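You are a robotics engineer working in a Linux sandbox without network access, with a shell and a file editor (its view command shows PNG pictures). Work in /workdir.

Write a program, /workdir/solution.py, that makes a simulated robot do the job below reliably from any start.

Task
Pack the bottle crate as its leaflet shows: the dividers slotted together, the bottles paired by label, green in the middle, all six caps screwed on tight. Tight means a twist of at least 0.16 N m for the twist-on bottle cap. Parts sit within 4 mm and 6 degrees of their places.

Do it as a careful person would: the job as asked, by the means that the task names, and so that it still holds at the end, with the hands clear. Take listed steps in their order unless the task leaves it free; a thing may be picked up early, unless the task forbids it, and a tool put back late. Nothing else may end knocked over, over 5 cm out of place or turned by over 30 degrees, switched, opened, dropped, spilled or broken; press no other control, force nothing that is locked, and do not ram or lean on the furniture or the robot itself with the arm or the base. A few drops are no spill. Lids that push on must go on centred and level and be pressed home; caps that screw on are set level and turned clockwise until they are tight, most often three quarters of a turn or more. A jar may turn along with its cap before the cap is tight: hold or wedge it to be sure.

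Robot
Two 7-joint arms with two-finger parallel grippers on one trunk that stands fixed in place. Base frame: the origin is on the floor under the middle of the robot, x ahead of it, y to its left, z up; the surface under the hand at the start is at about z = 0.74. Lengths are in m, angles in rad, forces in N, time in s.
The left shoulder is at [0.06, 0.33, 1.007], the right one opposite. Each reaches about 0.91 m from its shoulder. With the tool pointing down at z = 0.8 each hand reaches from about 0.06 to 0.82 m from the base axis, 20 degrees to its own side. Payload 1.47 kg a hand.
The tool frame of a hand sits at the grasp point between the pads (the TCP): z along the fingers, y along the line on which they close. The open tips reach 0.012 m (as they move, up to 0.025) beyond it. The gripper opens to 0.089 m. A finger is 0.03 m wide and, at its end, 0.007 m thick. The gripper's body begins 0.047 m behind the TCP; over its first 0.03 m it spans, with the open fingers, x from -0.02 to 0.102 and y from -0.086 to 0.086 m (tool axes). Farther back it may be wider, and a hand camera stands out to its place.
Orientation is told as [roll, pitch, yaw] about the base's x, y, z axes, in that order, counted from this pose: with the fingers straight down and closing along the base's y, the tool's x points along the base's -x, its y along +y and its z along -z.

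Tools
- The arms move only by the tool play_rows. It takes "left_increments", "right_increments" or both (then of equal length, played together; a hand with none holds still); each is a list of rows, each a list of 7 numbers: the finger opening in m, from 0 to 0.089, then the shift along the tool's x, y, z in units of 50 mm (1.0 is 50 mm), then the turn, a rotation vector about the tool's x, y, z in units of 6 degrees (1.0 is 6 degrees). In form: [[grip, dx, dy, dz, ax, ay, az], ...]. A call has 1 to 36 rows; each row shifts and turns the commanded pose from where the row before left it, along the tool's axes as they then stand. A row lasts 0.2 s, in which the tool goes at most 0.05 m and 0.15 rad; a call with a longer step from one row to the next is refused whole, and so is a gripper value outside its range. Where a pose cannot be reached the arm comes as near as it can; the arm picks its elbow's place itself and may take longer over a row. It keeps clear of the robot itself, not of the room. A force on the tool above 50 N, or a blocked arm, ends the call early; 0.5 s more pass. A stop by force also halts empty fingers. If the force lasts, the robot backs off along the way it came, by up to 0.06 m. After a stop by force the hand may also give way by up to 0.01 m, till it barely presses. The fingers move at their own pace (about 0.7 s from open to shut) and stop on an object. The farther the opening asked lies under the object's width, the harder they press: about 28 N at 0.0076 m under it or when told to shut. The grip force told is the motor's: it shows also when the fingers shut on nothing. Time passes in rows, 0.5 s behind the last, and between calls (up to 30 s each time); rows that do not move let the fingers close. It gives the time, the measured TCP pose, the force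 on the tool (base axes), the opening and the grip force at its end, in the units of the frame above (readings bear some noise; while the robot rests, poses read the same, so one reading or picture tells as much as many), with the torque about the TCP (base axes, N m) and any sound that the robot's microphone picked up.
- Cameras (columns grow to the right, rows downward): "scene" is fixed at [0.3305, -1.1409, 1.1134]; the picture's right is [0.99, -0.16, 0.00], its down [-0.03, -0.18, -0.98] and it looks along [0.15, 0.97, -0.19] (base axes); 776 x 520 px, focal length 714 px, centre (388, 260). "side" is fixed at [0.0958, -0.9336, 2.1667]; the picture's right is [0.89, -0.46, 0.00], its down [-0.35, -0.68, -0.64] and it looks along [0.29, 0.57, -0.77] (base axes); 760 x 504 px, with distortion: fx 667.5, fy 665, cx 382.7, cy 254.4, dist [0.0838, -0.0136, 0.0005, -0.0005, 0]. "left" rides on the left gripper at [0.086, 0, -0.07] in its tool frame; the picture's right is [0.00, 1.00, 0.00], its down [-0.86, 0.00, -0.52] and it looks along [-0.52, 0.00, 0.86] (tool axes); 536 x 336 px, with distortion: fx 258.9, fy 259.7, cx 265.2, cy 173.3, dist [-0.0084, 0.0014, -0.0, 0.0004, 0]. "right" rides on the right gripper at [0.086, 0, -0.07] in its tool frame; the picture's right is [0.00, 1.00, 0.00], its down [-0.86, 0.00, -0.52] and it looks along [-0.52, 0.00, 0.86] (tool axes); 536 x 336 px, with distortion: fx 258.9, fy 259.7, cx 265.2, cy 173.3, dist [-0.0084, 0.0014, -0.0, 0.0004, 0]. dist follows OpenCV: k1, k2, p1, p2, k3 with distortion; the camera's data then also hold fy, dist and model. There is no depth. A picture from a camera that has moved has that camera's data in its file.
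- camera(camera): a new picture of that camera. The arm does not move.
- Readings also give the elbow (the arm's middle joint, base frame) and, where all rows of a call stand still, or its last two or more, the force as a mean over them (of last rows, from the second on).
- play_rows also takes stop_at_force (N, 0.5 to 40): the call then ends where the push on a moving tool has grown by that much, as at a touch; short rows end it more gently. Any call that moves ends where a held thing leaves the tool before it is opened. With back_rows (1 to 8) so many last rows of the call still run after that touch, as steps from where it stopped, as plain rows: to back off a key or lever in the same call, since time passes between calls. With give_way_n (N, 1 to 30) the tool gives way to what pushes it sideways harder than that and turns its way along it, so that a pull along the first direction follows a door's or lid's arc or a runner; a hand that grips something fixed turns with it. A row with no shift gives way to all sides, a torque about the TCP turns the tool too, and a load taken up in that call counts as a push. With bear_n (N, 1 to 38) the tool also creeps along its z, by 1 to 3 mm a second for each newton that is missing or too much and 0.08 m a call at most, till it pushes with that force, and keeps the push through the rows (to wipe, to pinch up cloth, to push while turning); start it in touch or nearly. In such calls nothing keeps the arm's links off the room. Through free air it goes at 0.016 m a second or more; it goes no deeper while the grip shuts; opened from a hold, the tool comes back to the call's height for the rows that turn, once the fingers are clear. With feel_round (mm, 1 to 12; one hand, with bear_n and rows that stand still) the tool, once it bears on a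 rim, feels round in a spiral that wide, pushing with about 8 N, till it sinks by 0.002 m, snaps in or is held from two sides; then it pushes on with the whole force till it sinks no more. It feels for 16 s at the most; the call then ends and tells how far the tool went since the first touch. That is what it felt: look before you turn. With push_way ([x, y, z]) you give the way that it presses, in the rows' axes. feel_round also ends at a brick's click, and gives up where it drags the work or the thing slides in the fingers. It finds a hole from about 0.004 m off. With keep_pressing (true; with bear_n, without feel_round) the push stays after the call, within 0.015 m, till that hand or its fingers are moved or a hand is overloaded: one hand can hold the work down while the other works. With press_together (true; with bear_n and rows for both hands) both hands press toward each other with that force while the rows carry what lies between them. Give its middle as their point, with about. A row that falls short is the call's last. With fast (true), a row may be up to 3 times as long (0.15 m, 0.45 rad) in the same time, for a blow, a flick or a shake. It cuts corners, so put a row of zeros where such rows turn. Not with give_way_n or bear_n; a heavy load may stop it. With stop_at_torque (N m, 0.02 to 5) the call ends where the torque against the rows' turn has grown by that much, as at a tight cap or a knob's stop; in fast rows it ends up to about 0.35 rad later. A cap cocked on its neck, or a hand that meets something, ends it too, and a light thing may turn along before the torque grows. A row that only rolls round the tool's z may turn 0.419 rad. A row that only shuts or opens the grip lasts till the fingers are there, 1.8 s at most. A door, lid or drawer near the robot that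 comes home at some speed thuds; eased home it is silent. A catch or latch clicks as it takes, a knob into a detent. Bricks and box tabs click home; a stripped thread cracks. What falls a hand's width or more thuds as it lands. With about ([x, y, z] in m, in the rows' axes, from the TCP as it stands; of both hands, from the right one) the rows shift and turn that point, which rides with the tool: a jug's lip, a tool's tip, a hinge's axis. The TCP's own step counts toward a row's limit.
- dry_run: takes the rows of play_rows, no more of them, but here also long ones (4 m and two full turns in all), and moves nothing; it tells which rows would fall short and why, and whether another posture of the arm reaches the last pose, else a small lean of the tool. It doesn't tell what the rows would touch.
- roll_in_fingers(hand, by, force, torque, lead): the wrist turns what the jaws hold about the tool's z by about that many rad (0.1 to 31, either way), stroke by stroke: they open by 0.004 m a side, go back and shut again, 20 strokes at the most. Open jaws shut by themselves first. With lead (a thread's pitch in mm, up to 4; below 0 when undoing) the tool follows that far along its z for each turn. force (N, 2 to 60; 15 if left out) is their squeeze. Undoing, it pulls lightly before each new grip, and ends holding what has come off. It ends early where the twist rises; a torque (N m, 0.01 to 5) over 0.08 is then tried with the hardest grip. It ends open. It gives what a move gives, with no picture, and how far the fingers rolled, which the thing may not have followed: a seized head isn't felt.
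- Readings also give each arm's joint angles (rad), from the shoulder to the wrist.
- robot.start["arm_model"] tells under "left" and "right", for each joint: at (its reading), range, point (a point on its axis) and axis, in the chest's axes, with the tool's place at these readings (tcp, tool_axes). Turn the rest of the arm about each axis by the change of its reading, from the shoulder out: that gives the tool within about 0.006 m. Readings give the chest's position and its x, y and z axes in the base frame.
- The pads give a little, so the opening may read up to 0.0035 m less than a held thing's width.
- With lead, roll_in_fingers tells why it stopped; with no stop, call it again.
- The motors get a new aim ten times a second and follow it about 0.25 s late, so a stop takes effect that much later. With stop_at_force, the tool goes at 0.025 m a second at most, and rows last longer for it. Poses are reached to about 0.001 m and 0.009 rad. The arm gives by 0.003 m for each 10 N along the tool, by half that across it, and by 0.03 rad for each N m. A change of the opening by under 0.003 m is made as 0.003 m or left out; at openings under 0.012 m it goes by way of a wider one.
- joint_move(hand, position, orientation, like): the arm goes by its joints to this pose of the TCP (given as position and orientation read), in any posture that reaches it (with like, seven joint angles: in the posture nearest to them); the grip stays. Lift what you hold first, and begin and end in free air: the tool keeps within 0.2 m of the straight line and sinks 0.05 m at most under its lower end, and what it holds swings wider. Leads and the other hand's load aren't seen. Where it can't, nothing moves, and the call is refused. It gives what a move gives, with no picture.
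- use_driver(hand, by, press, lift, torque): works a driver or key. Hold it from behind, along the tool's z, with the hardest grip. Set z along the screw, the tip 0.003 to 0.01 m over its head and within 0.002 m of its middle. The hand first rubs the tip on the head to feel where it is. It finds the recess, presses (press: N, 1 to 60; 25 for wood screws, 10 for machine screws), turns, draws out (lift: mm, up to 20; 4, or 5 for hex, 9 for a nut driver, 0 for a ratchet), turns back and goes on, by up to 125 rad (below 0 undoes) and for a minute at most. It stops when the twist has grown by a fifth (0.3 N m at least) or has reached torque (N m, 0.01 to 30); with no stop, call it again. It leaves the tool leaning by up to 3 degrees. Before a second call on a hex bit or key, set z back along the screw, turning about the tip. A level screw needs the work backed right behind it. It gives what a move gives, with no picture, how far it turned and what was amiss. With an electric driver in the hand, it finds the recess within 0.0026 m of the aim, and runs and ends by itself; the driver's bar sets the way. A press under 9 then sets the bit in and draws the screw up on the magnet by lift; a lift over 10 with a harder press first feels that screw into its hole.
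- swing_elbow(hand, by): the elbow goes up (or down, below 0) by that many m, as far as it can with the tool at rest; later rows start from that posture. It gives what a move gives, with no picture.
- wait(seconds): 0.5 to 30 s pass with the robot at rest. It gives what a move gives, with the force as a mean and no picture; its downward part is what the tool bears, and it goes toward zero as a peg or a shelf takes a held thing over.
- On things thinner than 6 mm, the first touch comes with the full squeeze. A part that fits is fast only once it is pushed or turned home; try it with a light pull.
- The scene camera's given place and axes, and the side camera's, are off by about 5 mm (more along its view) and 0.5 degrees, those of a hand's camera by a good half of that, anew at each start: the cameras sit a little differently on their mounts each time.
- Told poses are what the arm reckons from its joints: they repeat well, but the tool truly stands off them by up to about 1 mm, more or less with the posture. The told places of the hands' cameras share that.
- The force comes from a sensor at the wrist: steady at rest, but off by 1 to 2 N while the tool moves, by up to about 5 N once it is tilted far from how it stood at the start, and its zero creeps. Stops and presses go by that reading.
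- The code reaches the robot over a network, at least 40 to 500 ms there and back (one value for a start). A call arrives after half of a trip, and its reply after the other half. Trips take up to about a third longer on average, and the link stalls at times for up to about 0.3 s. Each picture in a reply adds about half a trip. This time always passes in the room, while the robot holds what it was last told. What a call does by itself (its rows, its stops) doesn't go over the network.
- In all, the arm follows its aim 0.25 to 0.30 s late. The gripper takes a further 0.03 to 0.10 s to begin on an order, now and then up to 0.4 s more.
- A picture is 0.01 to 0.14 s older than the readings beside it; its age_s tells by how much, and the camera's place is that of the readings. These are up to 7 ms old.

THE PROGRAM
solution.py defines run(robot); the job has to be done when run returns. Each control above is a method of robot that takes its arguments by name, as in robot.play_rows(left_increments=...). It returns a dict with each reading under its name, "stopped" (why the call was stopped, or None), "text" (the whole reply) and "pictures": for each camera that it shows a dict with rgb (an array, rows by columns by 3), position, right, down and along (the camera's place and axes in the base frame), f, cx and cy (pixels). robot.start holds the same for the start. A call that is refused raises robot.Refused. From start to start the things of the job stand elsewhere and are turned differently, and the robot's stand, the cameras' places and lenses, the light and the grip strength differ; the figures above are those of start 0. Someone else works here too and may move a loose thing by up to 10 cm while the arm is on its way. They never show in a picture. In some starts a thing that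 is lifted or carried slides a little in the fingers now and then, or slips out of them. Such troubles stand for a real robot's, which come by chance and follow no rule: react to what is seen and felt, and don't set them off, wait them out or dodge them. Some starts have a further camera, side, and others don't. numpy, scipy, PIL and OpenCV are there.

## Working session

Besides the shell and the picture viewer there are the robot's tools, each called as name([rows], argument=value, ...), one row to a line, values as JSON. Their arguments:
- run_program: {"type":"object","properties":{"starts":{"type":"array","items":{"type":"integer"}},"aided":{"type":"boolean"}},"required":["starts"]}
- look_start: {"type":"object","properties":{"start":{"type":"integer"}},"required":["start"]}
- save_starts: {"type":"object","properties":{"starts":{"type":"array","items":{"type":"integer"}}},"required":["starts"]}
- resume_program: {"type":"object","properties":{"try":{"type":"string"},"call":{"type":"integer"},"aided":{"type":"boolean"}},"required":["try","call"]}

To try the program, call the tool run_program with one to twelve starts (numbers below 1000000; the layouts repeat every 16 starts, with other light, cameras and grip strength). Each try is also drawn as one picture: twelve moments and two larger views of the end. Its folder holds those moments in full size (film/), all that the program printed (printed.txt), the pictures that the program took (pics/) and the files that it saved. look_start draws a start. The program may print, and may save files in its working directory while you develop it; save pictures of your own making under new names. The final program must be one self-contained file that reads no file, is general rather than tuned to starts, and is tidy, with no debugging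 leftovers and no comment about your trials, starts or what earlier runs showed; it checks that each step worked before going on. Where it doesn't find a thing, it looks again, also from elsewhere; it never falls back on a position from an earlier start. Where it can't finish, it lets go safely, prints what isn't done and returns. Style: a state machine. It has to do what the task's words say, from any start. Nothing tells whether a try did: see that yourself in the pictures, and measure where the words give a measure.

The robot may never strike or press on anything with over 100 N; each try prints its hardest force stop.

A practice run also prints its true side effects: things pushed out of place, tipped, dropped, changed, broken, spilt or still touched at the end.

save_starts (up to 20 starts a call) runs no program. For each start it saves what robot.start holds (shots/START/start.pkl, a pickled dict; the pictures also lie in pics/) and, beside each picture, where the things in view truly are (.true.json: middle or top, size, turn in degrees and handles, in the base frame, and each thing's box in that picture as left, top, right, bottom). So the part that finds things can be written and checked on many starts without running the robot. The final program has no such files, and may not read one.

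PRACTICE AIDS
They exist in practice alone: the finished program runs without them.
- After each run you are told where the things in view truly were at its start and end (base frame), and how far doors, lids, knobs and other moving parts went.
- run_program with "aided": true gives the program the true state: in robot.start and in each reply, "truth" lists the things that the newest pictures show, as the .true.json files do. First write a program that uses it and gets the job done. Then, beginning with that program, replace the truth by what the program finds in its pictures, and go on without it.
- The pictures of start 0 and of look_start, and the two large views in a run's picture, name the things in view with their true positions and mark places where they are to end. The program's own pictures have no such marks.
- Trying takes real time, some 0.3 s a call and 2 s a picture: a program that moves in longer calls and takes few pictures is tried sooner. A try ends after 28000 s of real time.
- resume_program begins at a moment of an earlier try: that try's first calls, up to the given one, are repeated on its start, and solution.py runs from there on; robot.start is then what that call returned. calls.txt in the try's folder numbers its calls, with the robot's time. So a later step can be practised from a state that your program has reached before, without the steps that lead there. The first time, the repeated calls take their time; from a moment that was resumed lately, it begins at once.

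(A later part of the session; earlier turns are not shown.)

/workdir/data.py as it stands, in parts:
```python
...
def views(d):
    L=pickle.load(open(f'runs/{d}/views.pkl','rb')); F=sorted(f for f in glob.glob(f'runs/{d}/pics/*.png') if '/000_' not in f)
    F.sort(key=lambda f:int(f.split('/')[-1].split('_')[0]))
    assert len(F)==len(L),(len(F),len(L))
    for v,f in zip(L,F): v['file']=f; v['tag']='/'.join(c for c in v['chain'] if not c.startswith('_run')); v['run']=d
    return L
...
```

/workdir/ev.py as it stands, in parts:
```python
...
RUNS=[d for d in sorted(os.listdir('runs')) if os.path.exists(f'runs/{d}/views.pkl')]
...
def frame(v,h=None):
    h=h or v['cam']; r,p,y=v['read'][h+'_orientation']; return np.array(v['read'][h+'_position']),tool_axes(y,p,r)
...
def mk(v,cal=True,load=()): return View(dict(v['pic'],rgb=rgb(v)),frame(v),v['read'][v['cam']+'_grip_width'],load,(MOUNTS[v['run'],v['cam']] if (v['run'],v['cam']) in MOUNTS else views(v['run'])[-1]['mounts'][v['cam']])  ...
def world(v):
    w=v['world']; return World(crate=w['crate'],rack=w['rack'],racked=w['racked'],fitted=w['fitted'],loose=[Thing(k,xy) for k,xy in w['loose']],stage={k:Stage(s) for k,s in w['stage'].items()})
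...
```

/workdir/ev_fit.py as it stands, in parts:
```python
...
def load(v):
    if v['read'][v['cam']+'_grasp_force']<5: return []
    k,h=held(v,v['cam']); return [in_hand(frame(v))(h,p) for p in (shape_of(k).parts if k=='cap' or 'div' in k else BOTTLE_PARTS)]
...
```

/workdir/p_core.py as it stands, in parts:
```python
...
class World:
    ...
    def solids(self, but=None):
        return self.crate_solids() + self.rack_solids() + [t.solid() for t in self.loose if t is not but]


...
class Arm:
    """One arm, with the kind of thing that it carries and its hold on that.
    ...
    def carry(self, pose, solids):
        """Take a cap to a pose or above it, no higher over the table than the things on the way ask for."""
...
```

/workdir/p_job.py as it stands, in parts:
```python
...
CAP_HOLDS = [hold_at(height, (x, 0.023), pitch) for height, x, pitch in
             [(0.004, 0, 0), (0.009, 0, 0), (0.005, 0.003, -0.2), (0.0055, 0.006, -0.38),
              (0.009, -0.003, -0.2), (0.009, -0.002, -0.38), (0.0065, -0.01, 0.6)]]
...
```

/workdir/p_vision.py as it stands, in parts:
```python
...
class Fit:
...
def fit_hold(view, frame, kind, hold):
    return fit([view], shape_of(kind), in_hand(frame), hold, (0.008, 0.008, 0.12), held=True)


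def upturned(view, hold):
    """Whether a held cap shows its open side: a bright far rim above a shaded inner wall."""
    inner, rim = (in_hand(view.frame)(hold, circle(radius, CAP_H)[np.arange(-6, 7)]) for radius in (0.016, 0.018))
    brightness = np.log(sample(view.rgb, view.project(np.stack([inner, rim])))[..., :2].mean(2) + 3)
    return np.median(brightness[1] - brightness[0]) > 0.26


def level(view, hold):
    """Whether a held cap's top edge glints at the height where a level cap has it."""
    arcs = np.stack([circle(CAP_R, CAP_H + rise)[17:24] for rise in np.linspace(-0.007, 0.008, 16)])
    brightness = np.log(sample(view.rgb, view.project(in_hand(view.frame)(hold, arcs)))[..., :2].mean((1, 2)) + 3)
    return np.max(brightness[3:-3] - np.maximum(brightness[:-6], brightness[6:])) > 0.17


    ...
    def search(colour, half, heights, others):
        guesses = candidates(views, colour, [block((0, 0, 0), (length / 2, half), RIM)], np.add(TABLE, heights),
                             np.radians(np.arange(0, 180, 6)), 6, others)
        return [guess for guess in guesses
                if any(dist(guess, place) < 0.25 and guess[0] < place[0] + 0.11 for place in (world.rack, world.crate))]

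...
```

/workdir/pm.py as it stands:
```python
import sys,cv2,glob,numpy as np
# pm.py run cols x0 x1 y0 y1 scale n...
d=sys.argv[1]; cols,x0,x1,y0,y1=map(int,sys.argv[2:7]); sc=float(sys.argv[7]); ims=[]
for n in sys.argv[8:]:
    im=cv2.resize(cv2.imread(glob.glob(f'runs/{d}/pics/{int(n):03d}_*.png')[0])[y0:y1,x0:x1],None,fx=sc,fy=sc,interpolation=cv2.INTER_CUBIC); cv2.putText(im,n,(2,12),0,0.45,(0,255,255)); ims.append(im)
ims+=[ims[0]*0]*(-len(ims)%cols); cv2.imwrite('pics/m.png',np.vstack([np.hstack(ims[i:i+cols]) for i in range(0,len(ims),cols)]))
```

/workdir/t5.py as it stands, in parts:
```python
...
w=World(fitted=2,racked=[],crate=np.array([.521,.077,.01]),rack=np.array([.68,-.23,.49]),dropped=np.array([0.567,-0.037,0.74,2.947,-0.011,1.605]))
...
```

run_program(starts=[4014,2002,4019,2009,3012,8,7,255], aided=true)

```text
start 4014: the program ran to its end; ended at 1397 s after 778 calls; force stops 0; side effects: none; picture: runs/032_start4014/film.png
truly, at the start (base frame, m): bottle crate middle [0.515, 0.071, 0.777], turned -86.0 degrees; long divider middle [0.719, -0.21, 0.779], turned -62.0 degrees; short divider middle [0.644, -0.249, 0.779], turned -62.0 degrees; short divider middle [0.682, -0.229, 0.779], turned -62.0 degrees; ripe mango bottle middle [0.666, 0.167, 0.814], turned 179.0 degrees; ripe mango bottle middle [0.455, 0.42, 0.814], turned -12.0 degrees; green mango bottle middle [0.425, 0.285, 0.814], turned 111.0 degrees; green mango bottle middle [0.546, 0.385, 0.814], turned -114.0 degrees; mango milk bottle middle [0.631, 0.271, 0.814], turned 161.0 degrees; mango milk bottle middle [0.365, 0.135, 0.814], turned -97.0 degrees; twist-on bottle cap middle [0.369, -0.083, 0.748], turned 46.0 degrees; twist-on bottle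 cap middle [0.392, -0.159, 0.748], turned 176.0 degrees; twist-on bottle cap middle [0.359, -0.291, 0.748], turned 59.0 degrees; twist-on bottle cap middle [0.36, -0.012, 0.748], turned -118.0 degrees; twist-on bottle cap middle [0.52, -0.198, 0.748], turned -105.0 degrees; twist-on bottle cap middle [0.502, -0.322, 0.748], turned 100.0 degrees
truly, at the end (base frame, m): bottle crate middle [0.516, 0.075, 0.777], turned 0.0 degrees; long divider middle [0.516, 0.076, 0.779], turned 0.0 degrees; short divider middle [0.485, 0.076, 0.779], turned 90.0 degrees; short divider middle [0.547, 0.075, 0.779], turned 89.0 degrees; ripe mango bottle middle [0.579, 0.106, 0.822], turned 102.0 degrees; ripe mango bottle middle [0.579, 0.045, 0.822], turned -62.0 degrees; green mango bottle middle [0.515, 0.043, 0.822], turned 103.0 degrees; green mango bottle middle [0.516, 0.106, 0.822], turned -129.0 degrees; mango milk bottle middle [0.453, 0.108, 0.822], turned 146.0 degrees; mango milk bottle middle [0.452, 0.045, 0.822], turned -86.0 degrees; twist-on bottle cap middle [0.579, 0.106, 0.891], turned 7.0 degrees; twist-on bottle cap middle [0.515, 0.043, 0.891], turned 155.0 degrees; twist-on bottle cap middle [0.453, 0.108, 0.891], turned -91.0 degrees; twist-on bottle cap middle [0.579, 0.045, 0.891], turned 166.0 degrees; twist-on bottle cap middle [0.516, 0.106, 0.891], turned -124.0 degrees; twist-on bottle cap middle [0.452, 0.045, 0.891], turned 72.0 degrees
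.6, 0.0, 1.4, -1.3] 
778 1397 finish/clear_hands/park/swing R [0.5503, -0.4202, 1.08] [0, 0, -135] F [0.0, -0.3, -0.1] T [0.02, 0.0, 0.0] w 0.0889 0.0 q [-0.0, 0.1, -0.2, 1.6, 0.0, 1.4, -1.0] 
The crate is packed and all six caps are tight.
                                                                                                                                                                                                                                                                                                                                                                                                                                                                                                                                                                                                                                                                                                                                                                                                                                                                                                                                                                                                                                                                                                                                                                                                                                                                                                                                                                                                                                                                                                                                                                                                                                                                                                                                                                                                                                                                                                                                                                                                                                                                                                                                                                                                                                               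                                         troubles {14: 6} calls 778 pics 147 clock 1396.7 real 1561

start 2002: the program ran to its end; ended at 1157 s after 631 calls; force stops 0; side effects: none; picture: runs/032_start2002/film.png
truly, at the start (base frame, m): bottle crate middle [0.696, 0.019, 0.777], turned -102.0 degrees; long divider middle [0.782, -0.215, 0.779], turned -90.0 degrees; short divider middle [0.698, -0.215, 0.779], turned -90.0 degrees; short divider middle [0.74, -0.215, 0.779], turned -90.0 degrees; ripe mango bottle middle [0.772, 0.22, 0.814], turned -172.0 degrees; ripe mango bottle middle [0.558, 0.408, 0.814], turned 172.0 degrees; green mango bottle middle [0.555, 0.326, 0.814], turned -27.0 degrees; green mango bottle middle [0.926, 0.35, 0.814], turned 45.0 degrees; mango milk bottle middle [0.681, 0.332, 0.814], turned 27.0 degrees; mango milk bottle middle [0.535, 0.192, 0.814], turned -106.0 degrees; twist-on bottle cap middle [0.477, -0.075, 0.748], turned -172.0 degrees; twist-on bottle cap middle [0.546, -0.195, 0.748], turned -68.0 degrees; twist-on bottle cap middle [0.511, -0.311, 0.748], turned -106.0 degrees; twist-on bottle cap middle [0.516, 0.06, 0.748], turned -179.0 degrees; twist-on bottle cap middle [0.634, -0.201, 0.748], turned 101.0 degrees; twist-on bottle cap middle [0.591, -0.28, 0.748], turned 45.0 degrees
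truly, at the end (base frame, m): bottle crate middle [0.57, 0.002, 0.777], turned -180.0 degrees; long divider middle [0.57, 0.002, 0.779], turned 180.0 degrees; short divider middle [0.538, 0.003, 0.779], turned -90.0 degrees; short divider middle [0.601, 0.003, 0.779], turned -90.0 degrees; ripe mango bottle middle [0.634, 0.035, 0.822], turned 111.0 degrees; ripe mango bottle middle [0.632, -0.029, 0.822], turned 124.0 degrees; green mango bottle middle [0.57, -0.029, 0.822], turned -33.0 degrees; green mango bottle middle [0.57, 0.033, 0.822], turned 32.0 degrees; mango milk bottle middle [0.506, 0.033, 0.822], turned 26.0 degrees; mango milk bottle middle [0.506, -0.031, 0.822], turned -100.0 degrees; twist-on bottle cap middle [0.634, 0.035, 0.891], turned 157.0 degrees; twist-on bottle cap middle [0.57, -0.029, 0.891], turned -101.0 degrees; twist-on bottle cap middle [0.506, -0.031, 0.891], turned -132.0 degrees; twist-on bottle cap middle [0.632, -0.029, 0.891], turned -2.0 degrees; twist-on bottle cap middle [0.506, 0.033, 0.891], turned 19.0 degrees; twist-on bottle cap middle [0.57, 0.033, 0.891], turned -1.0 degrees
 1.4, -1.2] 
631 1157 finish/clear_hands/park/swing R [0.5502, -0.4199, 1.0801] [0, 0, -135] F [0.5, -0.2, 0.8] T [0.07, 0.08, 0.05] w 0.089 0.0 q [-0.1, 0.1, -0.1, 1.6, 0.0, 1.4, -1.0] 
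The crate is packed and all six caps are tight.
                                                                                                                                                                                                                                                                                                                                                                                                                                                                                                                                                                                                                                                                                                                                                                                                                                                                                                                                                                                                                                                                                                                                                                                                                                                                                                                                                                                                                                                                                                                                                                                                                                                                                                                                                                                                                                                                                                                                                                                                                                                                                                                                                                                                                                                                                        troubles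 {0: 1, 14: 1} calls 631 pics 113 clock 1156.8 real 1131

start 4019: the program ran to its end; ended at 1020 s after 568 calls; force stops 0; side effects: none; picture: runs/032_start4019/film.png
truly, at the start (base frame, m): bottle crate middle [0.644, 0.041, 0.777], turned -90.0 degrees; long divider middle [0.76, -0.207, 0.779], turned -89.0 degrees; short divider middle [0.676, -0.208, 0.779], turned -89.0 degrees; short divider middle [0.718, -0.207, 0.779], turned -89.0 degrees; ripe mango bottle middle [0.744, 0.216, 0.814], turned 110.0 degrees; ripe mango bottle middle [0.473, 0.275, 0.814], turned 150.0 degrees; green mango bottle middle [0.566, 0.324, 0.814], turned -46.0 degrees; green mango bottle middle [0.751, 0.406, 0.814], turned -44.0 degrees; mango milk bottle middle [0.635, 0.211, 0.814], turned 38.0 degrees; mango milk bottle middle [0.451, 0.095, 0.814], turned -179.0 degrees; twist-on bottle cap middle [0.479, -0.151, 0.748], turned -145.0 degrees; twist-on bottle cap middle [0.454, -0.233, 0.748], turned 71.0 degrees; twist-on bottle cap middle [0.453, -0.303, 0.748], turned -53.0 degrees; twist-on bottle cap middle [0.601, -0.121, 0.748], turned -142.0 degrees; twist-on bottle cap middle [0.6, -0.189, 0.748], turned -86.0 degrees; twist-on bottle cap middle [0.592, -0.266, 0.748], turned 106.0 degrees
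truly, at the end (base frame, m): bottle crate middle [0.56, 0.018, 0.777], turned 1.0 degrees; long divider middle [0.56, 0.019, 0.779], turned -179.0 degrees; short divider middle [0.529, 0.019, 0.779], turned -89.0 degrees; short divider middle [0.591, 0.019, 0.779], turned -89.0 degrees; ripe mango bottle middle [0.622, 0.049, 0.822], turned 58.0 degrees; ripe mango bottle middle [0.623, -0.011, 0.822], turned 108.0 degrees; green mango bottle middle [0.56, -0.013, 0.822], turned -50.0 degrees; green mango bottle middle [0.559, 0.049, 0.822], turned -78.0 degrees; mango milk bottle middle [0.496, 0.049, 0.822], turned 49.0 degrees; mango milk bottle middle [0.499, -0.012, 0.822], turned -143.0 degrees; twist-on bottle cap middle [0.622, 0.049, 0.891], turned -163.0 degrees; twist-on bottle cap middle [0.559, 0.049, 0.891], turned 57.0 degrees; twist-on bottle cap middle [0.496, 0.049, 0.891], turned -71.0 degrees; twist-on bottle cap middle [0.623, -0.011, 0.891], turned -166.0 degrees; twist-on bottle cap middle [0.56, -0.013, 0.891], turned -167.0 degrees; twist-on bottle cap middle [0.499, -0.012, 0.891], turned 48.0 degrees
.6, -0.0, 1.4, -1.2] 
568 1020 finish/clear_hands/park/swing R [0.5504, -0.4202, 1.0797] [0, 0, -135] F [-0.1, 0.2, -0.4] T [-0.02, -0.01, 0.0] w 0.0887 0.2 q [-0.2, 0.1, 0.0, 1.6, -0.0, 1.4, -1.0] 
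The crate is packed and all six caps are tight.
                                                                                                                                                                                                                                                                                                                                                                                                                                                                                                                                                                                                                                                                                                                                                                                                                                                                                                                                                                                                                                                                                                                                                                                                                                                                                                                                                                                                                                                                                                                                                                                                                                                                                                                                                                                                                                                                                                                                                                                                                                                                                                                                                                                                                                                                                        troubles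 {} calls 568 pics 95 clock 1020.4 real 1026

start 2009: the program ran to its end; ended at 1212 s after 662 calls; force stops 0; side effects: none; picture: runs/032_start2009/film.png
truly, at the start (base frame, m): bottle crate middle [0.604, 0.13, 0.777], turned 53.0 degrees; long divider middle [0.714, -0.149, 0.779], turned -107.0 degrees; short divider middle [0.633, -0.125, 0.779], turned -107.0 degrees; short divider middle [0.673, -0.137, 0.779], turned -107.0 degrees; ripe mango bottle middle [0.685, 0.301, 0.814], turned 173.0 degrees; ripe mango bottle middle [0.588, 0.463, 0.814], turned -70.0 degrees; green mango bottle middle [0.48, 0.398, 0.814], turned -2.0 degrees; green mango bottle middle [0.72, 0.498, 0.814], turned 134.0 degrees; mango milk bottle middle [0.774, 0.416, 0.814], turned 87.0 degrees; mango milk bottle middle [0.596, 0.316, 0.814], turned -17.0 degrees; twist-on bottle cap middle [0.401, 0.154, 0.748], turned -14.0 degrees; twist-on bottle cap middle [0.402, -0.122, 0.748], turned -76.0 degrees; twist-on bottle cap middle [0.442, -0.206, 0.748], turned -83.0 degrees; twist-on bottle cap middle [0.55, -0.075, 0.748], turned -91.0 degrees; twist-on bottle cap middle [0.4, -0.043, 0.748], turned -179.0 degrees; twist-on bottle cap middle [0.485, -0.072, 0.748], turned -124.0 degrees
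truly, at the end (base frame, m): bottle crate middle [0.531, 0.061, 0.777], turned -1.0 degrees; long divider middle [0.531, 0.061, 0.779], turned 180.0 degrees; short divider middle [0.499, 0.061, 0.779], turned -90.0 degrees; short divider middle [0.561, 0.061, 0.779], turned -91.0 degrees; ripe mango bottle middle [0.593, 0.091, 0.822], turned 101.0 degrees; ripe mango bottle middle [0.594, 0.028, 0.822], turned -103.0 degrees; green mango bottle middle [0.531, 0.03, 0.822], turned -11.0 degrees; green mango bottle middle [0.531, 0.092, 0.822], turned 103.0 degrees; mango milk bottle middle [0.468, 0.093, 0.822], turned 63.0 degrees; mango milk bottle middle [0.467, 0.03, 0.822], turned -56.0 degrees; twist-on bottle cap middle [0.531, 0.03, 0.891], turned 143.0 degrees; twist-on bottle cap middle [0.467, 0.03, 0.891], turned -114.0 degrees; twist-on bottle cap middle [0.468, 0.093, 0.891], turned -103.0 degrees; twist-on bottle cap middle [0.594, 0.028, 0.891], turned -133.0 degrees; twist-on bottle cap middle [0.531, 0.092, 0.891], turned 91.0 degrees; twist-on bottle cap middle [0.593, 0.091, 0.891], turned -143.0 degrees
4, -1.3] 
662 1212 finish/clear_hands/park/swing R [0.5502, -0.4202, 1.0798] [0, 0, -135] F [-0.4, -0.6, 0.3] T [0.07, -0.05, 0.01] w 0.0889 0.0 q [-0.1, 0.1, -0.1, 1.6, 0.0, 1.4, -1.0] 
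The crate is packed and all six caps are tight.
                                                                                                                                                                                                                                                                                                                                                                                                                                                                                                                                                                                                                                                                                                                                                                                                                                                                                                                                                                                                                                                                                                                                                                                                                                                                                                                                                                                                                                                                                                                                                                                                                                                                                                                                                                                                                                                                                                                                                                                                                                                                                                                                                                                                                                                                                        troubles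 {0: 1, 12: 2} calls 662 pics 121 clock 1212.1 real 1246

start 3012: the program ran to its end; ended at 981 s after 604 calls; force stops 0; side effects: none; picture: runs/032_start3012/film.png
truly, at the start (base frame, m): bottle crate middle [0.537, 0.0, 0.777], turned -96.0 degrees; long divider middle [0.645, -0.298, 0.779], turned -88.0 degrees; short divider middle [0.561, -0.301, 0.779], turned -88.0 degrees; short divider middle [0.603, -0.299, 0.779], turned -88.0 degrees; ripe mango bottle middle [0.627, 0.187, 0.814], turned -64.0 degrees; ripe mango bottle middle [0.432, 0.377, 0.814], turned 8.0 degrees; green mango bottle middle [0.367, 0.13, 0.814], turned -2.0 degrees; green mango bottle middle [0.741, 0.326, 0.814], turned 8.0 degrees; mango milk bottle middle [0.545, 0.287, 0.814], turned -176.0 degrees; mango milk bottle middle [0.465, 0.164, 0.814], turned -155.0 degrees; twist-on bottle cap middle [0.361, -0.024, 0.748], turned 110.0 degrees; twist-on bottle cap middle [0.376, -0.249, 0.748], turned -18.0 degrees; twist-on bottle cap middle [0.355, -0.361, 0.748], turned -68.0 degrees; twist-on bottle cap middle [0.563, -0.177, 0.748], turned 1.0 degrees; twist-on bottle cap middle [0.487, -0.245, 0.748], turned -21.0 degrees; twist-on bottle cap middle [0.42, -0.365, 0.748], turned -172.0 degrees
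truly, at the end (base frame, m): bottle crate middle [0.544, 0.001, 0.777], turned 180.0 degrees; long divider middle [0.544, 0.001, 0.779], turned 180.0 degrees; short divider middle [0.512, 0.001, 0.779], turned -90.0 degrees; short divider middle [0.575, 0.001, 0.779], turned -90.0 degrees; ripe mango bottle middle [0.606, 0.032, 0.822], turned -125.0 degrees; ripe mango bottle middle [0.606, -0.028, 0.822], turned -37.0 degrees; green mango bottle middle [0.544, -0.031, 0.822], turned 7.0 degrees; green mango bottle middle [0.545, 0.032, 0.822], turned 7.0 degrees; mango milk bottle middle [0.481, 0.033, 0.822], turned 147.0 degrees; mango milk bottle middle [0.481, -0.03, 0.822], turned 163.0 degrees; twist-on bottle cap middle [0.606, 0.032, 0.891], turned -114.0 degrees; twist-on bottle cap middle [0.545, 0.032, 0.891], turned -37.0 degrees; twist-on bottle cap middle [0.481, 0.033, 0.891], turned -93.0 degrees; twist-on bottle cap middle [0.606, -0.028, 0.891], turned -133.0 degrees; twist-on bottle cap middle [0.544, -0.031, 0.891], turned -84.0 degrees; twist-on bottle cap middle [0.481, -0.03, 0.891], turned 143.0 degrees
 0.0, 1.4, -1.2] 
604 981 finish/clear_hands/park/swing R [0.5504, -0.4195, 1.0799] [0, 0, -135] F [-0.2, 0.3, -0.1] T [-0.01, -0.04, -0.01] w 0.0887 0.1 q [-0.2, 0.1, 0.0, 1.6, 0.0, 1.4, -1.0] 
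The crate is packed and all six caps are tight.
                                                                                                                                                                                                                                                                                                                                                                                                                                                                                                                                                                                                                                                                                                                                                                                                                                                                                                                                                                                                                                                                                                                                                                                                                                                                                                                                                                                                                                                                                                                                                                                                                                                                                                                                                                                                                                                                                                                                                                                                                                                                                                                                                                                                                                                                                        troubles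 {13: 1} calls 604 pics 103 clock 980.7 real 984

start 8: the program ran to its end; ended at 1062 s after 581 calls; force stops 0; side effects: none; picture: runs/032_start8/film.png
truly, at the start (base frame, m): bottle crate middle [0.681, 0.025, 0.777], turned -139.0 degrees; long divider middle [0.782, -0.213, 0.779], turned -74.0 degrees; short divider middle [0.701, -0.236, 0.779], turned -74.0 degrees; short divider middle [0.741, -0.225, 0.779], turned -74.0 degrees; ripe mango bottle middle [0.712, 0.229, 0.814], turned 148.0 degrees; ripe mango bottle middle [0.503, 0.421, 0.814], turned 120.0 degrees; green mango bottle middle [0.622, 0.329, 0.814], turned -27.0 degrees; green mango bottle middle [0.664, 0.43, 0.814], turned -12.0 degrees; mango milk bottle middle [0.813, 0.368, 0.814], turned -64.0 degrees; mango milk bottle middle [0.576, 0.239, 0.814], turned 74.0 degrees; twist-on bottle cap middle [0.487, -0.066, 0.748], turned -99.0 degrees; twist-on bottle cap middle [0.593, -0.278, 0.748], turned -73.0 degrees; twist-on bottle cap middle [0.511, -0.309, 0.748], turned 90.0 degrees; twist-on bottle cap middle [0.515, -0.133, 0.748], turned 37.0 degrees; twist-on bottle cap middle [0.589, -0.194, 0.748], turned -93.0 degrees; twist-on bottle cap middle [0.654, -0.343, 0.748], turned 109.0 degrees
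truly, at the end (base frame, m): bottle crate middle [0.571, 0.001, 0.777], turned 180.0 degrees; long divider middle [0.571, 0.002, 0.779], turned 0.0 degrees; short divider middle [0.54, 0.002, 0.779], turned 90.0 degrees; short divider middle [0.601, 0.002, 0.779], turned 90.0 degrees; ripe mango bottle middle [0.634, 0.032, 0.822], turned 56.0 degrees; ripe mango bottle middle [0.632, -0.03, 0.822], turned 91.0 degrees; green mango bottle middle [0.571, -0.029, 0.822], turned -31.0 degrees; green mango bottle middle [0.572, 0.033, 0.822], turned -34.0 degrees; mango milk bottle middle [0.507, 0.032, 0.822], turned -85.0 degrees; mango milk bottle middle [0.508, -0.029, 0.822], turned 77.0 degrees; twist-on bottle cap middle [0.634, 0.032, 0.891], turned 170.0 degrees; twist-on bottle cap middle [0.571, -0.029, 0.891], turned -97.0 degrees; twist-on bottle cap middle [0.572, 0.033, 0.891], turned 72.0 degrees; twist-on bottle cap middle [0.632, -0.03, 0.891], turned 8.0 degrees; twist-on bottle cap middle [0.507, 0.032, 0.891], turned -110.0 degrees; twist-on bottle cap middle [0.508, -0.029, 0.891], turned 117.0 degrees
0.0, 1.4, -1.2] 
581 1062 finish/clear_hands/park/swing R [0.5504, -0.4198, 1.0804] [0, 0, -135] F [-0.4, -0.4, 0.1] T [0.04, -0.06, 0.0] w 0.0889 0.1 q [-0.0, 0.1, -0.2, 1.6, 0.0, 1.4, -1.0] 
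The crate is packed and all six caps are tight.
                                                                                                                                                                                                                                                                                                                                                                                                                                                                                                                                                                                                                                                                                                                                                                                                                                                                                                                                                                                                                                                                                                                                                                                                                                                                                                                                                                                                                                                                                                                                                                                                                                                                                                                                                                                                                                                                                                                                                                                                                                                                                                                                                                                                                                                                                        troubles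 {10: 1} calls 581 pics 106 clock 1062.4 real 1033

start 7: the program ran to its end; ended at 928 s after 578 calls; force stops 0; side effects: none; picture: runs/032_start7/film.png
truly, at the start (base frame, m): bottle crate middle [0.673, 0.116, 0.777], turned 6.0 degrees; long divider middle [0.746, -0.082, 0.779], turned -88.0 degrees; short divider middle [0.662, -0.085, 0.779], turned -88.0 degrees; short divider middle [0.704, -0.083, 0.779], turned -88.0 degrees; ripe mango bottle middle [0.687, 0.37, 0.814], turned 29.0 degrees; ripe mango bottle middle [0.632, 0.489, 0.814], turned 87.0 degrees; green mango bottle middle [0.552, 0.411, 0.814], turned 81.0 degrees; green mango bottle middle [0.778, 0.51, 0.814], turned -110.0 degrees; mango milk bottle middle [0.847, 0.41, 0.814], turned -83.0 degrees; mango milk bottle middle [0.542, 0.289, 0.814], turned 42.0 degrees; twist-on bottle cap middle [0.456, -0.042, 0.748], turned -117.0 degrees; twist-on bottle cap middle [0.451, -0.123, 0.748], turned -94.0 degrees; twist-on bottle cap middle [0.457, -0.255, 0.748], turned -137.0 degrees; twist-on bottle cap middle [0.461, 0.154, 0.748], turned 109.0 degrees; twist-on bottle cap middle [0.593, -0.091, 0.748], turned 122.0 degrees; twist-on bottle cap middle [0.568, -0.215, 0.748], turned -162.0 degrees
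truly, at the end (base frame, m): bottle crate middle [0.546, 0.029, 0.777], turned 17.0 degrees; long divider middle [0.546, 0.029, 0.779], turned -163.0 degrees; short divider middle [0.517, 0.02, 0.779], turned -73.0 degrees; short divider middle [0.575, 0.038, 0.779], turned -73.0 degrees; ripe mango bottle middle [0.597, 0.079, 0.822], turned -56.0 degrees; ripe mango bottle middle [0.615, 0.019, 0.822], turned 51.0 degrees; green mango bottle middle [0.556, 0.0, 0.822], turned 64.0 degrees; green mango bottle middle [0.537, 0.058, 0.822], turned -164.0 degrees; mango milk bottle middle [0.477, 0.042, 0.822], turned 178.0 degrees; mango milk bottle middle [0.494, -0.017, 0.822], turned -16.0 degrees; twist-on bottle cap middle [0.597, 0.079, 0.891], turned -117.0 degrees; twist-on bottle cap middle [0.556, 0.0, 0.891], turned -119.0 degrees; twist-on bottle cap middle [0.494, -0.017, 0.891], turned -164.0 degrees; twist-on bottle cap middle [0.615, 0.019, 0.891], turned -121.0 degrees; twist-on bottle cap middle [0.477, 0.042, 0.891], turned 104.0 degrees; twist-on bottle cap middle [0.537, 0.058, 0.891], turned 179.0 degrees
.1, 1.6, 0.0, 1.4, -1.3] 
578 928 finish/clear_hands/park/swing R [0.55, -0.4202, 1.0802] [0, 0, -135] F [-0.7, 0.8, -0.1] T [-0.11, -0.09, 0.01] w 0.0888 0.2 q [-0.0, 0.1, -0.1, 1.6, 0.0, 1.4, -1.0] 
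The crate is packed and all six caps are tight.
                                                                                                                                                                                                                                                                                                                                                                                                                                                                                                                                                                                                                                                                                                                                                                                                                                                                                                                                                                                                                                                                                                                                                                                                                                                                                                                                                                                                                                                                                                                                                                                                                                                                                                                                                                                                                                                                                                                                                                                                                                                                                                                                                                                                                                                                                        troubles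 {} calls 578 pics 96 clock 928.3 real 896

start 255: the program ran to its end; ended at 955 s after 537 calls; force stops 0; side effects: none; picture: runs/032_start255/film.png
truly, at the start (base frame, m): bottle crate middle [0.625, 0.095, 0.777], turned -90.0 degrees; long divider middle [0.748, -0.178, 0.779], turned -90.0 degrees; short divider middle [0.664, -0.179, 0.779], turned -90.0 degrees; short divider middle [0.706, -0.178, 0.779], turned -90.0 degrees; ripe mango bottle middle [0.738, 0.276, 0.814], turned -45.0 degrees; ripe mango bottle middle [0.542, 0.457, 0.814], turned -75.0 degrees; green mango bottle middle [0.496, 0.354, 0.814], turned -174.0 degrees; green mango bottle middle [0.892, 0.452, 0.814], turned 1.0 degrees; mango milk bottle middle [0.635, 0.424, 0.814], turned -171.0 degrees; mango milk bottle middle [0.536, 0.254, 0.814], turned -53.0 degrees; twist-on bottle cap middle [0.47, 0.049, 0.748], turned -160.0 degrees; twist-on bottle cap middle [0.503, -0.127, 0.748], turned -91.0 degrees; twist-on bottle cap middle [0.449, -0.218, 0.748], turned 165.0 degrees; twist-on bottle cap middle [0.511, -0.026, 0.748], turned 68.0 degrees; twist-on bottle cap middle [0.605, -0.097, 0.748], turned 0.0 degrees; twist-on bottle cap middle [0.579, -0.162, 0.748], turned -79.0 degrees
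truly, at the end (base frame, m): bottle crate middle [0.539, 0.047, 0.777], turned 1.0 degrees; long divider middle [0.539, 0.048, 0.779], turned -179.0 degrees; short divider middle [0.508, 0.048, 0.779], turned -89.0 degrees; short divider middle [0.57, 0.048, 0.779], turned -90.0 degrees; ripe mango bottle middle [0.604, 0.079, 0.822], turned -138.0 degrees; ripe mango bottle middle [0.602, 0.018, 0.822], turned -109.0 degrees; green mango bottle middle [0.539, 0.016, 0.822], turned 178.0 degrees; green mango bottle middle [0.54, 0.079, 0.822], turned -35.0 degrees; mango milk bottle middle [0.476, 0.078, 0.822], turned 161.0 degrees; mango milk bottle middle [0.476, 0.016, 0.822], turned -104.0 degrees; twist-on bottle cap middle [0.602, 0.018, 0.891], turned 157.0 degrees; twist-on bottle cap middle [0.539, 0.016, 0.891], turned -117.0 degrees; twist-on bottle cap middle [0.476, 0.078, 0.891], turned 146.0 degrees; twist-on bottle cap middle [0.476, 0.016, 0.891], turned 54.0 degrees; twist-on bottle cap middle [0.604, 0.079, 0.891], turned -21.0 degrees; twist-on bottle cap middle [0.54, 0.079, 0.891], turned -179.0 degrees
.4, 1.6, -0.0, 1.4, -1.3] 
537 955 finish/clear_hands/park/swing R [0.5499, -0.419, 1.0798] [0, 0, -135] F [0.2, 0.7, 0.2] T [-0.09, 0.04, -0.02] w 0.0887 0.0 q [-0.2, 0.1, 0.0, 1.6, -0.0, 1.4, -1.0] 
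The crate is packed and all six caps are tight.
                                                                                                                                                                                                                                                                                                                                                                                                                                                                                                                                                                                                                                                                                                                                                                                                                                                                                                                                                                                                                                                                                                                                                                                                                                                                                                                                                                                                                                                                                                                                                                                                                                                                                                                                                                                                                                                                                                                                                                                                                                                                                                                                                                                                                                                                                        troubles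 {} calls 537 pics 96 clock 955.2 real 896
```

```bash
cd /workdir; for r in runs/032_*; do echo "== ${r##*start}"; grep -E "^[A-Z_]+: |left the tool|turn_cap_over/grasp|out of sight" $r/printed.txt | cut -c1-110 | uniq; done
```

```text
== 2002
102 199 fit_divider/stand_divider/see_hold/travel/move R [0.7517, -0.2152, 0.8587] [0, 0, -90] F [0.1, 0.0, 0.
FIT_DIVIDER: stopped in row 1 (right hand): the held thing left the tool; the commanded pose is now the measur
TAKE_CAP: the fingers met something on their way down
== 2009
SET_CRATE: the cap is not seen
START_CAP: the cap has slid in the fingers
== 255
== 3012
346 585 start_cap/carry/move R [0.4534, -0.172, 0.8827] [0, 0, -96] F [-0.6, 0.2, -0.2] T [0.01, -0.08, 0.01] 
START_CAP: stopped in row 13 (right hand): the held thing left the tool; the commanded pose is now the measure
== 4014
START_CAP: the cap does not go over the neck
TAKE_CAP: the cap is not seen
START_CAP: the cap has slid in the fingers
576 1046 turn_cap_over/grasp/jaws L [0.5199, -0.1005, 1.0214] [90, 0, -180] F [-0.5, 0.8, 3.6] T [-0.08, -0.13
== 4019
== 7
== 8
TAKE_CAP: the cap is not seen
```

```bash
cd /workdir; f=runs/032_start4014/printed.txt; n=$(grep -n "^START_CAP: the cap does not go" $f | cut -d: -f1); sed -n "$((n-62)),$((n+260))p" $f | grep -v -E "survey|park|settle|travel" | sed -E 's/ T \[[^]]*\]//; s/ q \[[^]]*\]//; s/twist-on bottle //; s/stopped in row ([0-9]+) \(right hand\):/r\1/; s/ doubt [0-9.]+//; s/  +/ /g' | cut -c1-135 | awk 'NR<=22 || (NR>44 && NR<=92)'
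```

```text
336 PIC right start_cap/see_cap held? cap [ 0.4 0.4 17.9] tilt 0
 FIT bottle's top in cell (-1, -1) [0.451 0.0449] sup 0.94 mango milk bottle err [-0. -0.1]
339 586 start_cap/land/move R [0.4511, 0.046, 0.9114] [0, 0, -39] F [0.5, 0.3, 0.8] w 0.0395 27.6 r11 TOUCH
340 PIC right start_cap/see_cap held? cap [ 0. -0.1 18.4] tilt 0
341 590 start_cap/roll R [0.4515, 0.0446, 0.9096] [0, 0, 126] F [0.6, -0.8, 4.0] w 0.0395 27.3 
342 591 start_cap/leave_in_cell/let_go/jaws R [0.4511, 0.0456, 0.9073] [0, 0, 126] F [0.0, 0.1, 0.2] w 0.0528 0.1 
343 592 start_cap/leave_in_cell/let_go/move R [0.4509, 0.0451, 0.9478] [0, 0, 126] F [0.3, -0.1, 0.3] w 0.0528 0.1 
344 594 start_cap/leave_in_cell/move R [0.451, 0.0452, 1.0024] [0, 0, 126] F [0.2, -0.1, 0.2] w 0.0889 0.0 
345 PIC right start_cap/leave_in_cell 
 FIT cap in cell (-1, -1) [0.4516 0.0446] sup 0.79 mango milk bottle err [ 0.6 -0.4]
347 PIC right take_cap/take/home_in 
 FIT cap [ 0.3602 -0.2914] sup 0.74 cap err [ 1.2 -0.4]
348 600 take_cap/take/move R [0.3599, -0.292, 0.8066] [0, 0, 129] F [0.2, 0.1, 0.4] w 0.0536 0.0 
349 PIC right take_cap/take 
 FIT cap [ 0.3596 -0.2917] sup 0.76 cap err [ 0.6 -0.7]
353 605 take/reach_down/blocked/<genexpr>/move R [0.3589, -0.2924, 0.7673] [0, 0, 129] F [0.2, 0.1, 0.2] w 0.0536 0.0 
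354 606 take_cap/take/grasp/jaws R [0.359, -0.2924, 0.7675] [0, 0, 129] F [0.1, 0.1, 0.7] w 0.0399 28.1 
355 608 take_cap/take/lift/move R [0.3594, -0.2922, 0.782] [0, 0, 129] F [-0.1, 0.1, 0.2] w 0.0399 27.6 
356 616 start_cap/carry/move R [0.4516, 0.1073, 0.9958] [0, 0, -35] F [0.3, -0.3, 0.6] w 0.0388 28.0 
357 PIC right start_cap/see_cap held? cap [ -0.5 -0. -11.2] tilt 0
 FIT bottle's top in cell (-1, 1) [0.4544 0.11 ] sup 0.94 mango milk bottle err [0.4 0. ]
360 622 start_cap/land/move R [0.4548, 0.1105, 0.9005] [0, 0, -35] F [0.0, 0.0, 0.4] w 0.0388 27.7 
384 PIC right start_cap/see_cap held? cap [ -1.1 0.4 -11.3] tilt 0
 FIT bottle's top in cell (-1, 1) [0.4544 0.1098] sup 0.94 mango milk bottle err [ 0.4 -0.2]
386 665 start_cap/land/move R [0.4529, 0.1079, 0.9004] [0, 0, -35] F [0.2, 0.0, 0.5] w 0.0388 28.6 
387 667 start_cap/move R [0.4528, 0.1081, 0.9311] [0, 0, -35] F [0.1, -0.2, 0.1] w 0.0388 27.8 
START_CAP: the cap does not go over the neck
404 695 put_down/stand/carry/move R [0.4896, -0.2817, 1.1] [0, 0, -177] F [0.0, -0.3, 0.2] w 0.0388 27.4 
405 703 put_down/stand/blocked/<genexpr>/move R [0.4901, -0.2821, 0.9235] [0, 0, -177] F [0.2, -0.3, 0.4] w 0.0388 27.6 
406 711 put_down/stand/blocked/<genexpr>/move R [0.4906, -0.2818, 0.7634] [0, 0, -177] F [0.1, -0.3, 0.7] w 0.0409 26.3 r33 TOUCH
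407 712 put_down/stand/blocked/<genexpr>/move R [0.4908, -0.2821, 0.7629] [0, 0, -177] F [0.1, -0.3, 0.4] w 0.0339 20.8 r1 TOUCH
408 713 put_down/stand/let_go/jaws R [0.4909, -0.2822, 0.763] [0, 0, -177] F [0.1, -0.2, 0.5] w 0.0528 0.0 
409 714 put_down/stand/let_go/move R [0.4907, -0.2814, 0.803] [0, 0, -177] F [0.1, 0.0, 0.0] w 0.0528 0.0 
411 PIC right take_cap/take/home_in 
 FIT cap [ 0.4962 -0.2952] sup 0.10 cap err [ 1.2 11.8]
TAKE_CAP: the cap is not seen
429 PIC right take_cap/take/home_in 
 FIT cap [ 0.496 -0.3088] sup 0.69 cap err [ 1. -1.8]
430 751 take_cap/take/move R [0.4963, -0.3099, 0.8072] [0, 0, -174] F [0.5, -0.4, 0.3] w 0.0539 0.0 
431 PIC right take_cap/take 
 FIT cap [ 0.4938 -0.3073] sup 0.86 cap err [-1.2 -0.3]
434 755 take/reach_down/blocked/<genexpr>/move R [0.4943, -0.3072, 0.7658] [0, 0, -174] F [0.3, -0.4, 0.3] w 0.0539 0.1 
435 757 take_cap/take/grasp/jaws R [0.494, -0.3073, 0.7667] [0, 0, -174] F [-0.4, -0.7, 2.9] w 0.0395 28.0 
436 759 take_cap/take/lift/move R [0.4942, -0.307, 0.781] [0, 0, -174] F [0.2, -0.4, 0.3] w 0.0395 28.3 
437 765 start_cap/carry/move R [0.4543, 0.1083, 0.9947] [0, 0, -35] F [0.0, -0.3, -0.1] w 0.0395 28.2 
438 PIC right start_cap/see_cap held? cap [ 0.6 0.4 17.7] tilt 180
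START_CAP: the cap has slid in the fingers
455 797 put_down/stand/carry/move R [0.4918, -0.2816, 1.0999] [0, -1, -177] F [0.0, -0.1, 0.3] w 0.0395 28.3 
456 805 put_down/stand/blocked/<genexpr>/move R [0.4923, -0.2817, 0.9196] [0, -1, -177] F [0.2, -0.4, 0.3] w 0.0395 27.9 
457 812 put_down/stand/blocked/<genexpr>/move R [0.4921, -0.2824, 0.7667] [0, -1, -177] F [0.2, -0.4, 0.2] w 0.0395 28.1 r32 TOUCH
458 814 put_down/stand/blocked/<genexpr>/move R [0.4924, -0.2824, 0.7666] [0, -1, -177] F [0.0, -0.3, 0.5] w 0.0395 28.1 r2 TOUCH
459 815 put_down/stand/let_go/jaws R [0.4924, -0.2824, 0.7666] [0, -1, -177] F [0.0, -0.3, 0.3] w 0.0525 0.0 
460 816 put_down/stand/let_go/move R [0.4924, -0.282, 0.8069] [0, -1, -177] F [0.0, -0.3, -0.1] w 0.0525 0.1 
462 PIC right take_cap/take/home_in 
 FIT cap [ 0.4919 -0.2826] sup 0.70 cap err [-0.1 -0.6]
463 822 take_cap/take/move R [0.4928, -0.2818, 0.807] [0, 0, -177] F [0.0, -0.2, 0.4] w 0.0536 0.1 
464 PIC right take_cap/take 
 FIT cap [ 0.4914 -0.2829] sup 0.92 cap err [-0.6 -0.9]
466 825 take/reach_down/blocked/<genexpr>/move R [0.4922, -0.2831, 0.7666] [0, 0, -177] F [0.1, -0.2, 0.3] w 0.0536 0.0 
467 827 take_cap/take/grasp/jaws R [0.4921, -0.2832, 0.7668] [0, 0, -177] F [0.1, -0.4, 0.5] w 0.0395 27.7 
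468 828 take_cap/take/lift/move R [0.4918, -0.2825, 0.7819] [0, 0, -177] F [0.4, -0.2, 0.4] w 0.0395 28.1 
469 835 start_cap/carry/move R [0.4528, 0.108, 0.9947] [0, 0, -34] F [0.4, -0.5, 0.0] w 0.0395 27.9 
470 PIC right start_cap/see_cap held? cap [ 1.2 0.4 18.7] tilt 180
START_CAP: the cap has slid in the fingers
487 868 put_down/stand/carry/move R [0.4934, -0.2825, 1.0998] [0, -1, -177] F [0.1, -0.1, 0.1] w 0.0395 27.6 
488 876 put_down/stand/blocked/<genexpr>/move R [0.4927, -0.2822, 0.9201] [0, -1, -177] F [0.2, -0.2, 0.3] w 0.0395 27.7 
489 883 put_down/stand/blocked/<genexpr>/move R [0.4924, -0.2827, 0.7666] [0, -1, -177] F [-0.1, -0.2, 0.6] w 0.0395 27.8 r32 TOUCH
490 884 put_down/stand/blocked/<genexpr>/move R [0.4925, -0.2828, 0.7666] [0, -1, -177] F [0.1, -0.3, 0.3] w 0.0395 28.1 r2 TOUCH
491 885 put_down/stand/let_go/jaws R [0.4925, -0.2828, 0.7666] [0, -1, -177] F [0.2, -0.3, 0.1] w 0.0525 0.1 
492 886 put_down/stand/let_go/move R [0.4925, -0.2828, 0.8066] [0, -1, -177] F [0.0, -0.2, 0.0] w 0.0525 0.0 
```

```bash
cd /workdir; export OMP_NUM_THREADS=1; python pm.py 032_start4014 4 130 410 90 336 1.3 $(python - <<'E'
import pickle,glob
V=pickle.load(open('runs/032_start4014/views.pkl','rb')); F=sorted((f for f in glob.glob('runs/032_start4014/pics/*.png') if '/000_' not in f),key=lambda f:int(f.split('/')[-1].split('_')[0]))
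print(*[F[i].split('/')[-1].split('_')[0] for i,v in enumerate(V) if v['n'] in (336,357,438,470)])
E
); grep -H -E "start_cap(/see_cap)? held\? twist" runs/0{19,2,3}*/printed.txt | python -c "
import sys,re
seen=set()
for l in sys.stdin:
    v=[float(x) for x in re.search(r'\[(.*)\]',l).group(1).split()]; r=l.split('/')[1]
    if (abs(v[2]-18)>3 or abs(v[0])>3 or 4<float(l.split()[-1])<176) and r not in seen: seen.add(r); print(r,l.split(':')[1].split()[0],v,l.split()[-1])
"; cat > t6.py <<'E'
from ev import *
exec(open('p_job.py').read())
exec(open('t5.py').read().split('class Stop')[0].split('read())')[1])
v=[v for v in views('032_start4014') if v['n']==357][0]; w=world(v); a=Arm(R,'right'); a.pose=np.array([.3594,-.2922,.782,np.radians(129-360),0]); a.hold=CAP_HOLDS[0]
a.move=lambda *p:print([(int(q[1]*1e3),int(q[2]*1e3)) for q in p])
a.carry(np.array([.4516,.1073,.995,np.radians(-35),0]),w.solids())
E
python t6.py
```

```text
019_start421 311 [4.3, 0.2, 16.5] 1
019_start439 350 [-0.5, -0.0, 13.2] 0
019_start470 387 [1.2, -0.4, 14.5] 0
019_start514 472 [-1.1, 0.7, 23.9] 1
020_start404 5 [0.4, -0.0, 28.6] 0
021_start617 551 [0.2, 0.4, 11.7] 0
021_start634 326 [-0.3, -0.4, 12.9] 0
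021_start686 280 [-2.3, -0.5, 14.5] 0
021_start706 391 [-0.4, -0.0, 24.8] 0
021_start727 384 [-1.0, 0.6, 24.0] 0
023_start1002 363 [1.7, 0.4, 13.9] 0
023_start1015 380 [-0.4, 0.4, 24.7] 0
023_start2 422 [0.3, -0.3, 25.0] 0
027_start8 389 [1.1, -0.4, 14.8] 2
029_start1015 473 [1.3, -0.3, 24.1] 1
032_start2002 444 [0.5, -0.5, 23.8] 0
032_start255 289 [0.5, 0.0, 17.5] 6
032_start4014 357 [-0.5, -0.0, -11.2] 0
032_start7 386 [-0.0, 0.5, 24.5] 0
[(-292, 803), (-278, 803), (-264, 803), (-250, 803), (-237, 803), (-223, 803), (-209, 803), (-195, 803), (-181, 803), (-168, 803), (-154, 803), (-140, 803), (-126, 803), (-113, 803), (-99, 883), (-85, 883), (-71, 883), (-58, 883), (-44, 883), (-30, 883), (-16, 943), (-2, 943), (10, 943), (24, 943), (38, 943), (52, 943), (65, 943), (79, 943), (93, 943), (107, 943), (107, 995)]
```

View /workdir/pics/m.png

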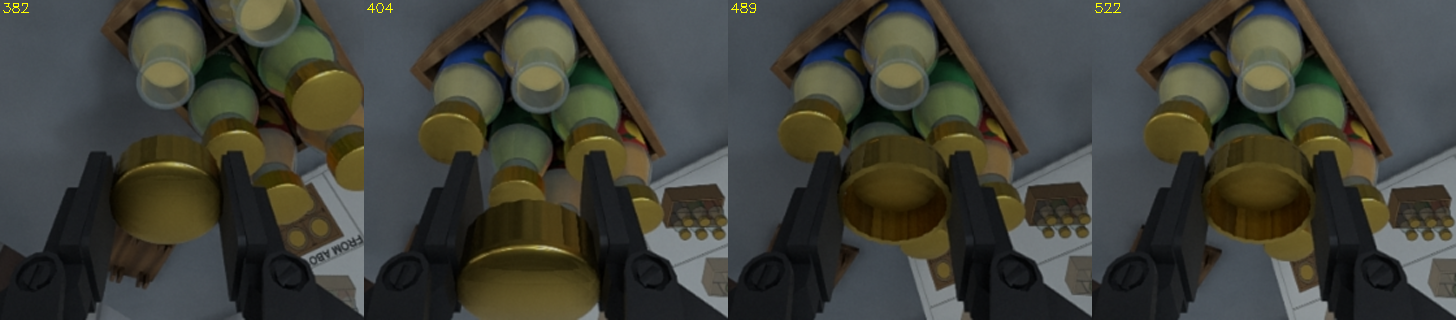

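```bash
cd /workdir; export OMP_NUM_THREADS=1; cat > t7.py <<'E'
from ev import *
exec(open('p_job.py').read())
for run in RUNS:
    if int(run[:3])<18: continue
    k=0
    for v in views(run):
        if 'start_cap' in v['chain'] and v['carried']=='cap' and v['truth']:
            P,Rm=frame(v); t=min(v['truth'],key=lambda t:np.linalg.norm(t['centre']-P)); c=(t['centre']-P)@Rm*1e3
            odd=abs(c[2]-18)>4 or abs(c[0])>3
            if not(odd or t['tilt']>4): continue
            view=mk(v); f=fit_hold(view,(P,Rm),'cap',CAP_HOLDS[0]); d=f.values-CAP_HOLDS[0]
            slid=f.support>.5 and np.any(np.abs(d)>(.003,.008,.1))
            if slid or (t['tilt']>150)!=upturned(view,CAP_HOLDS[0]):
                k+=1
                if k<4: print(run,v['n'],np.round(c,1),t['tilt'],'fit',np.round(d*[1e3,1e3,1],2),'%.2f'%f.support,'slid' if slid else '-','up0',upturned(view,CAP_HOLDS[0]),'upfit',upturned(view,f.values),'level0',level(view,CAP_HOLDS[0]))
E
python t7.py 2>&1 | tail -30
```

```text
018_start301 357 [ 0.7  0.5 18.8] 180 fit [-0.23 -1.56 -0.01] 0.84 - up0 False upfit True level0 False
018_start318 344 [ 0.8 -0.3 18.4] 179 fit [-1.33  0.05 -0.04] 0.89 - up0 False upfit False level0 False
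018_start318 350 [ 0.1 -0.5 18.6] 180 fit [-1.65  0.29 -0.02] 0.87 - up0 False upfit True level0 False
018_start8 497 [ 3.4 -0.3 18.7] 180 fit [ 1.74 -0.46 -0.05] 0.72 - up0 False upfit True level0 False
020_start404 5 [ 0.4 -0.  28.6] 0 fit [-1.13 10.66 -0.01] 0.89 slid up0 False upfit False level0 False
023_start6 389 [-0.6 -0.1 18.9] 180 fit [-4.38  2.43 -0.02] 0.86 slid up0 False upfit False level0 False
023_start6 421 [ 0.6 -0.1 19. ] 180 fit [-3.51  2.43 -0.  ] 0.86 slid up0 False upfit False level0 False
032_start4014 438 [ 0.6  0.4 17.7] 180 fit [-3.02  1.25 -0.02] 0.61 slid up0 False upfit False level0 True
032_start4014 470 [ 1.2  0.4 18.7] 180 fit [-3.34  1.62 -0.02] 0.57 slid up0 False upfit False level0 True
032_start4014 503 [ 0.5  0.1 18.5] 179 fit [-3.16  2.95  0.  ] 0.62 slid up0 True upfit False level0 True
```

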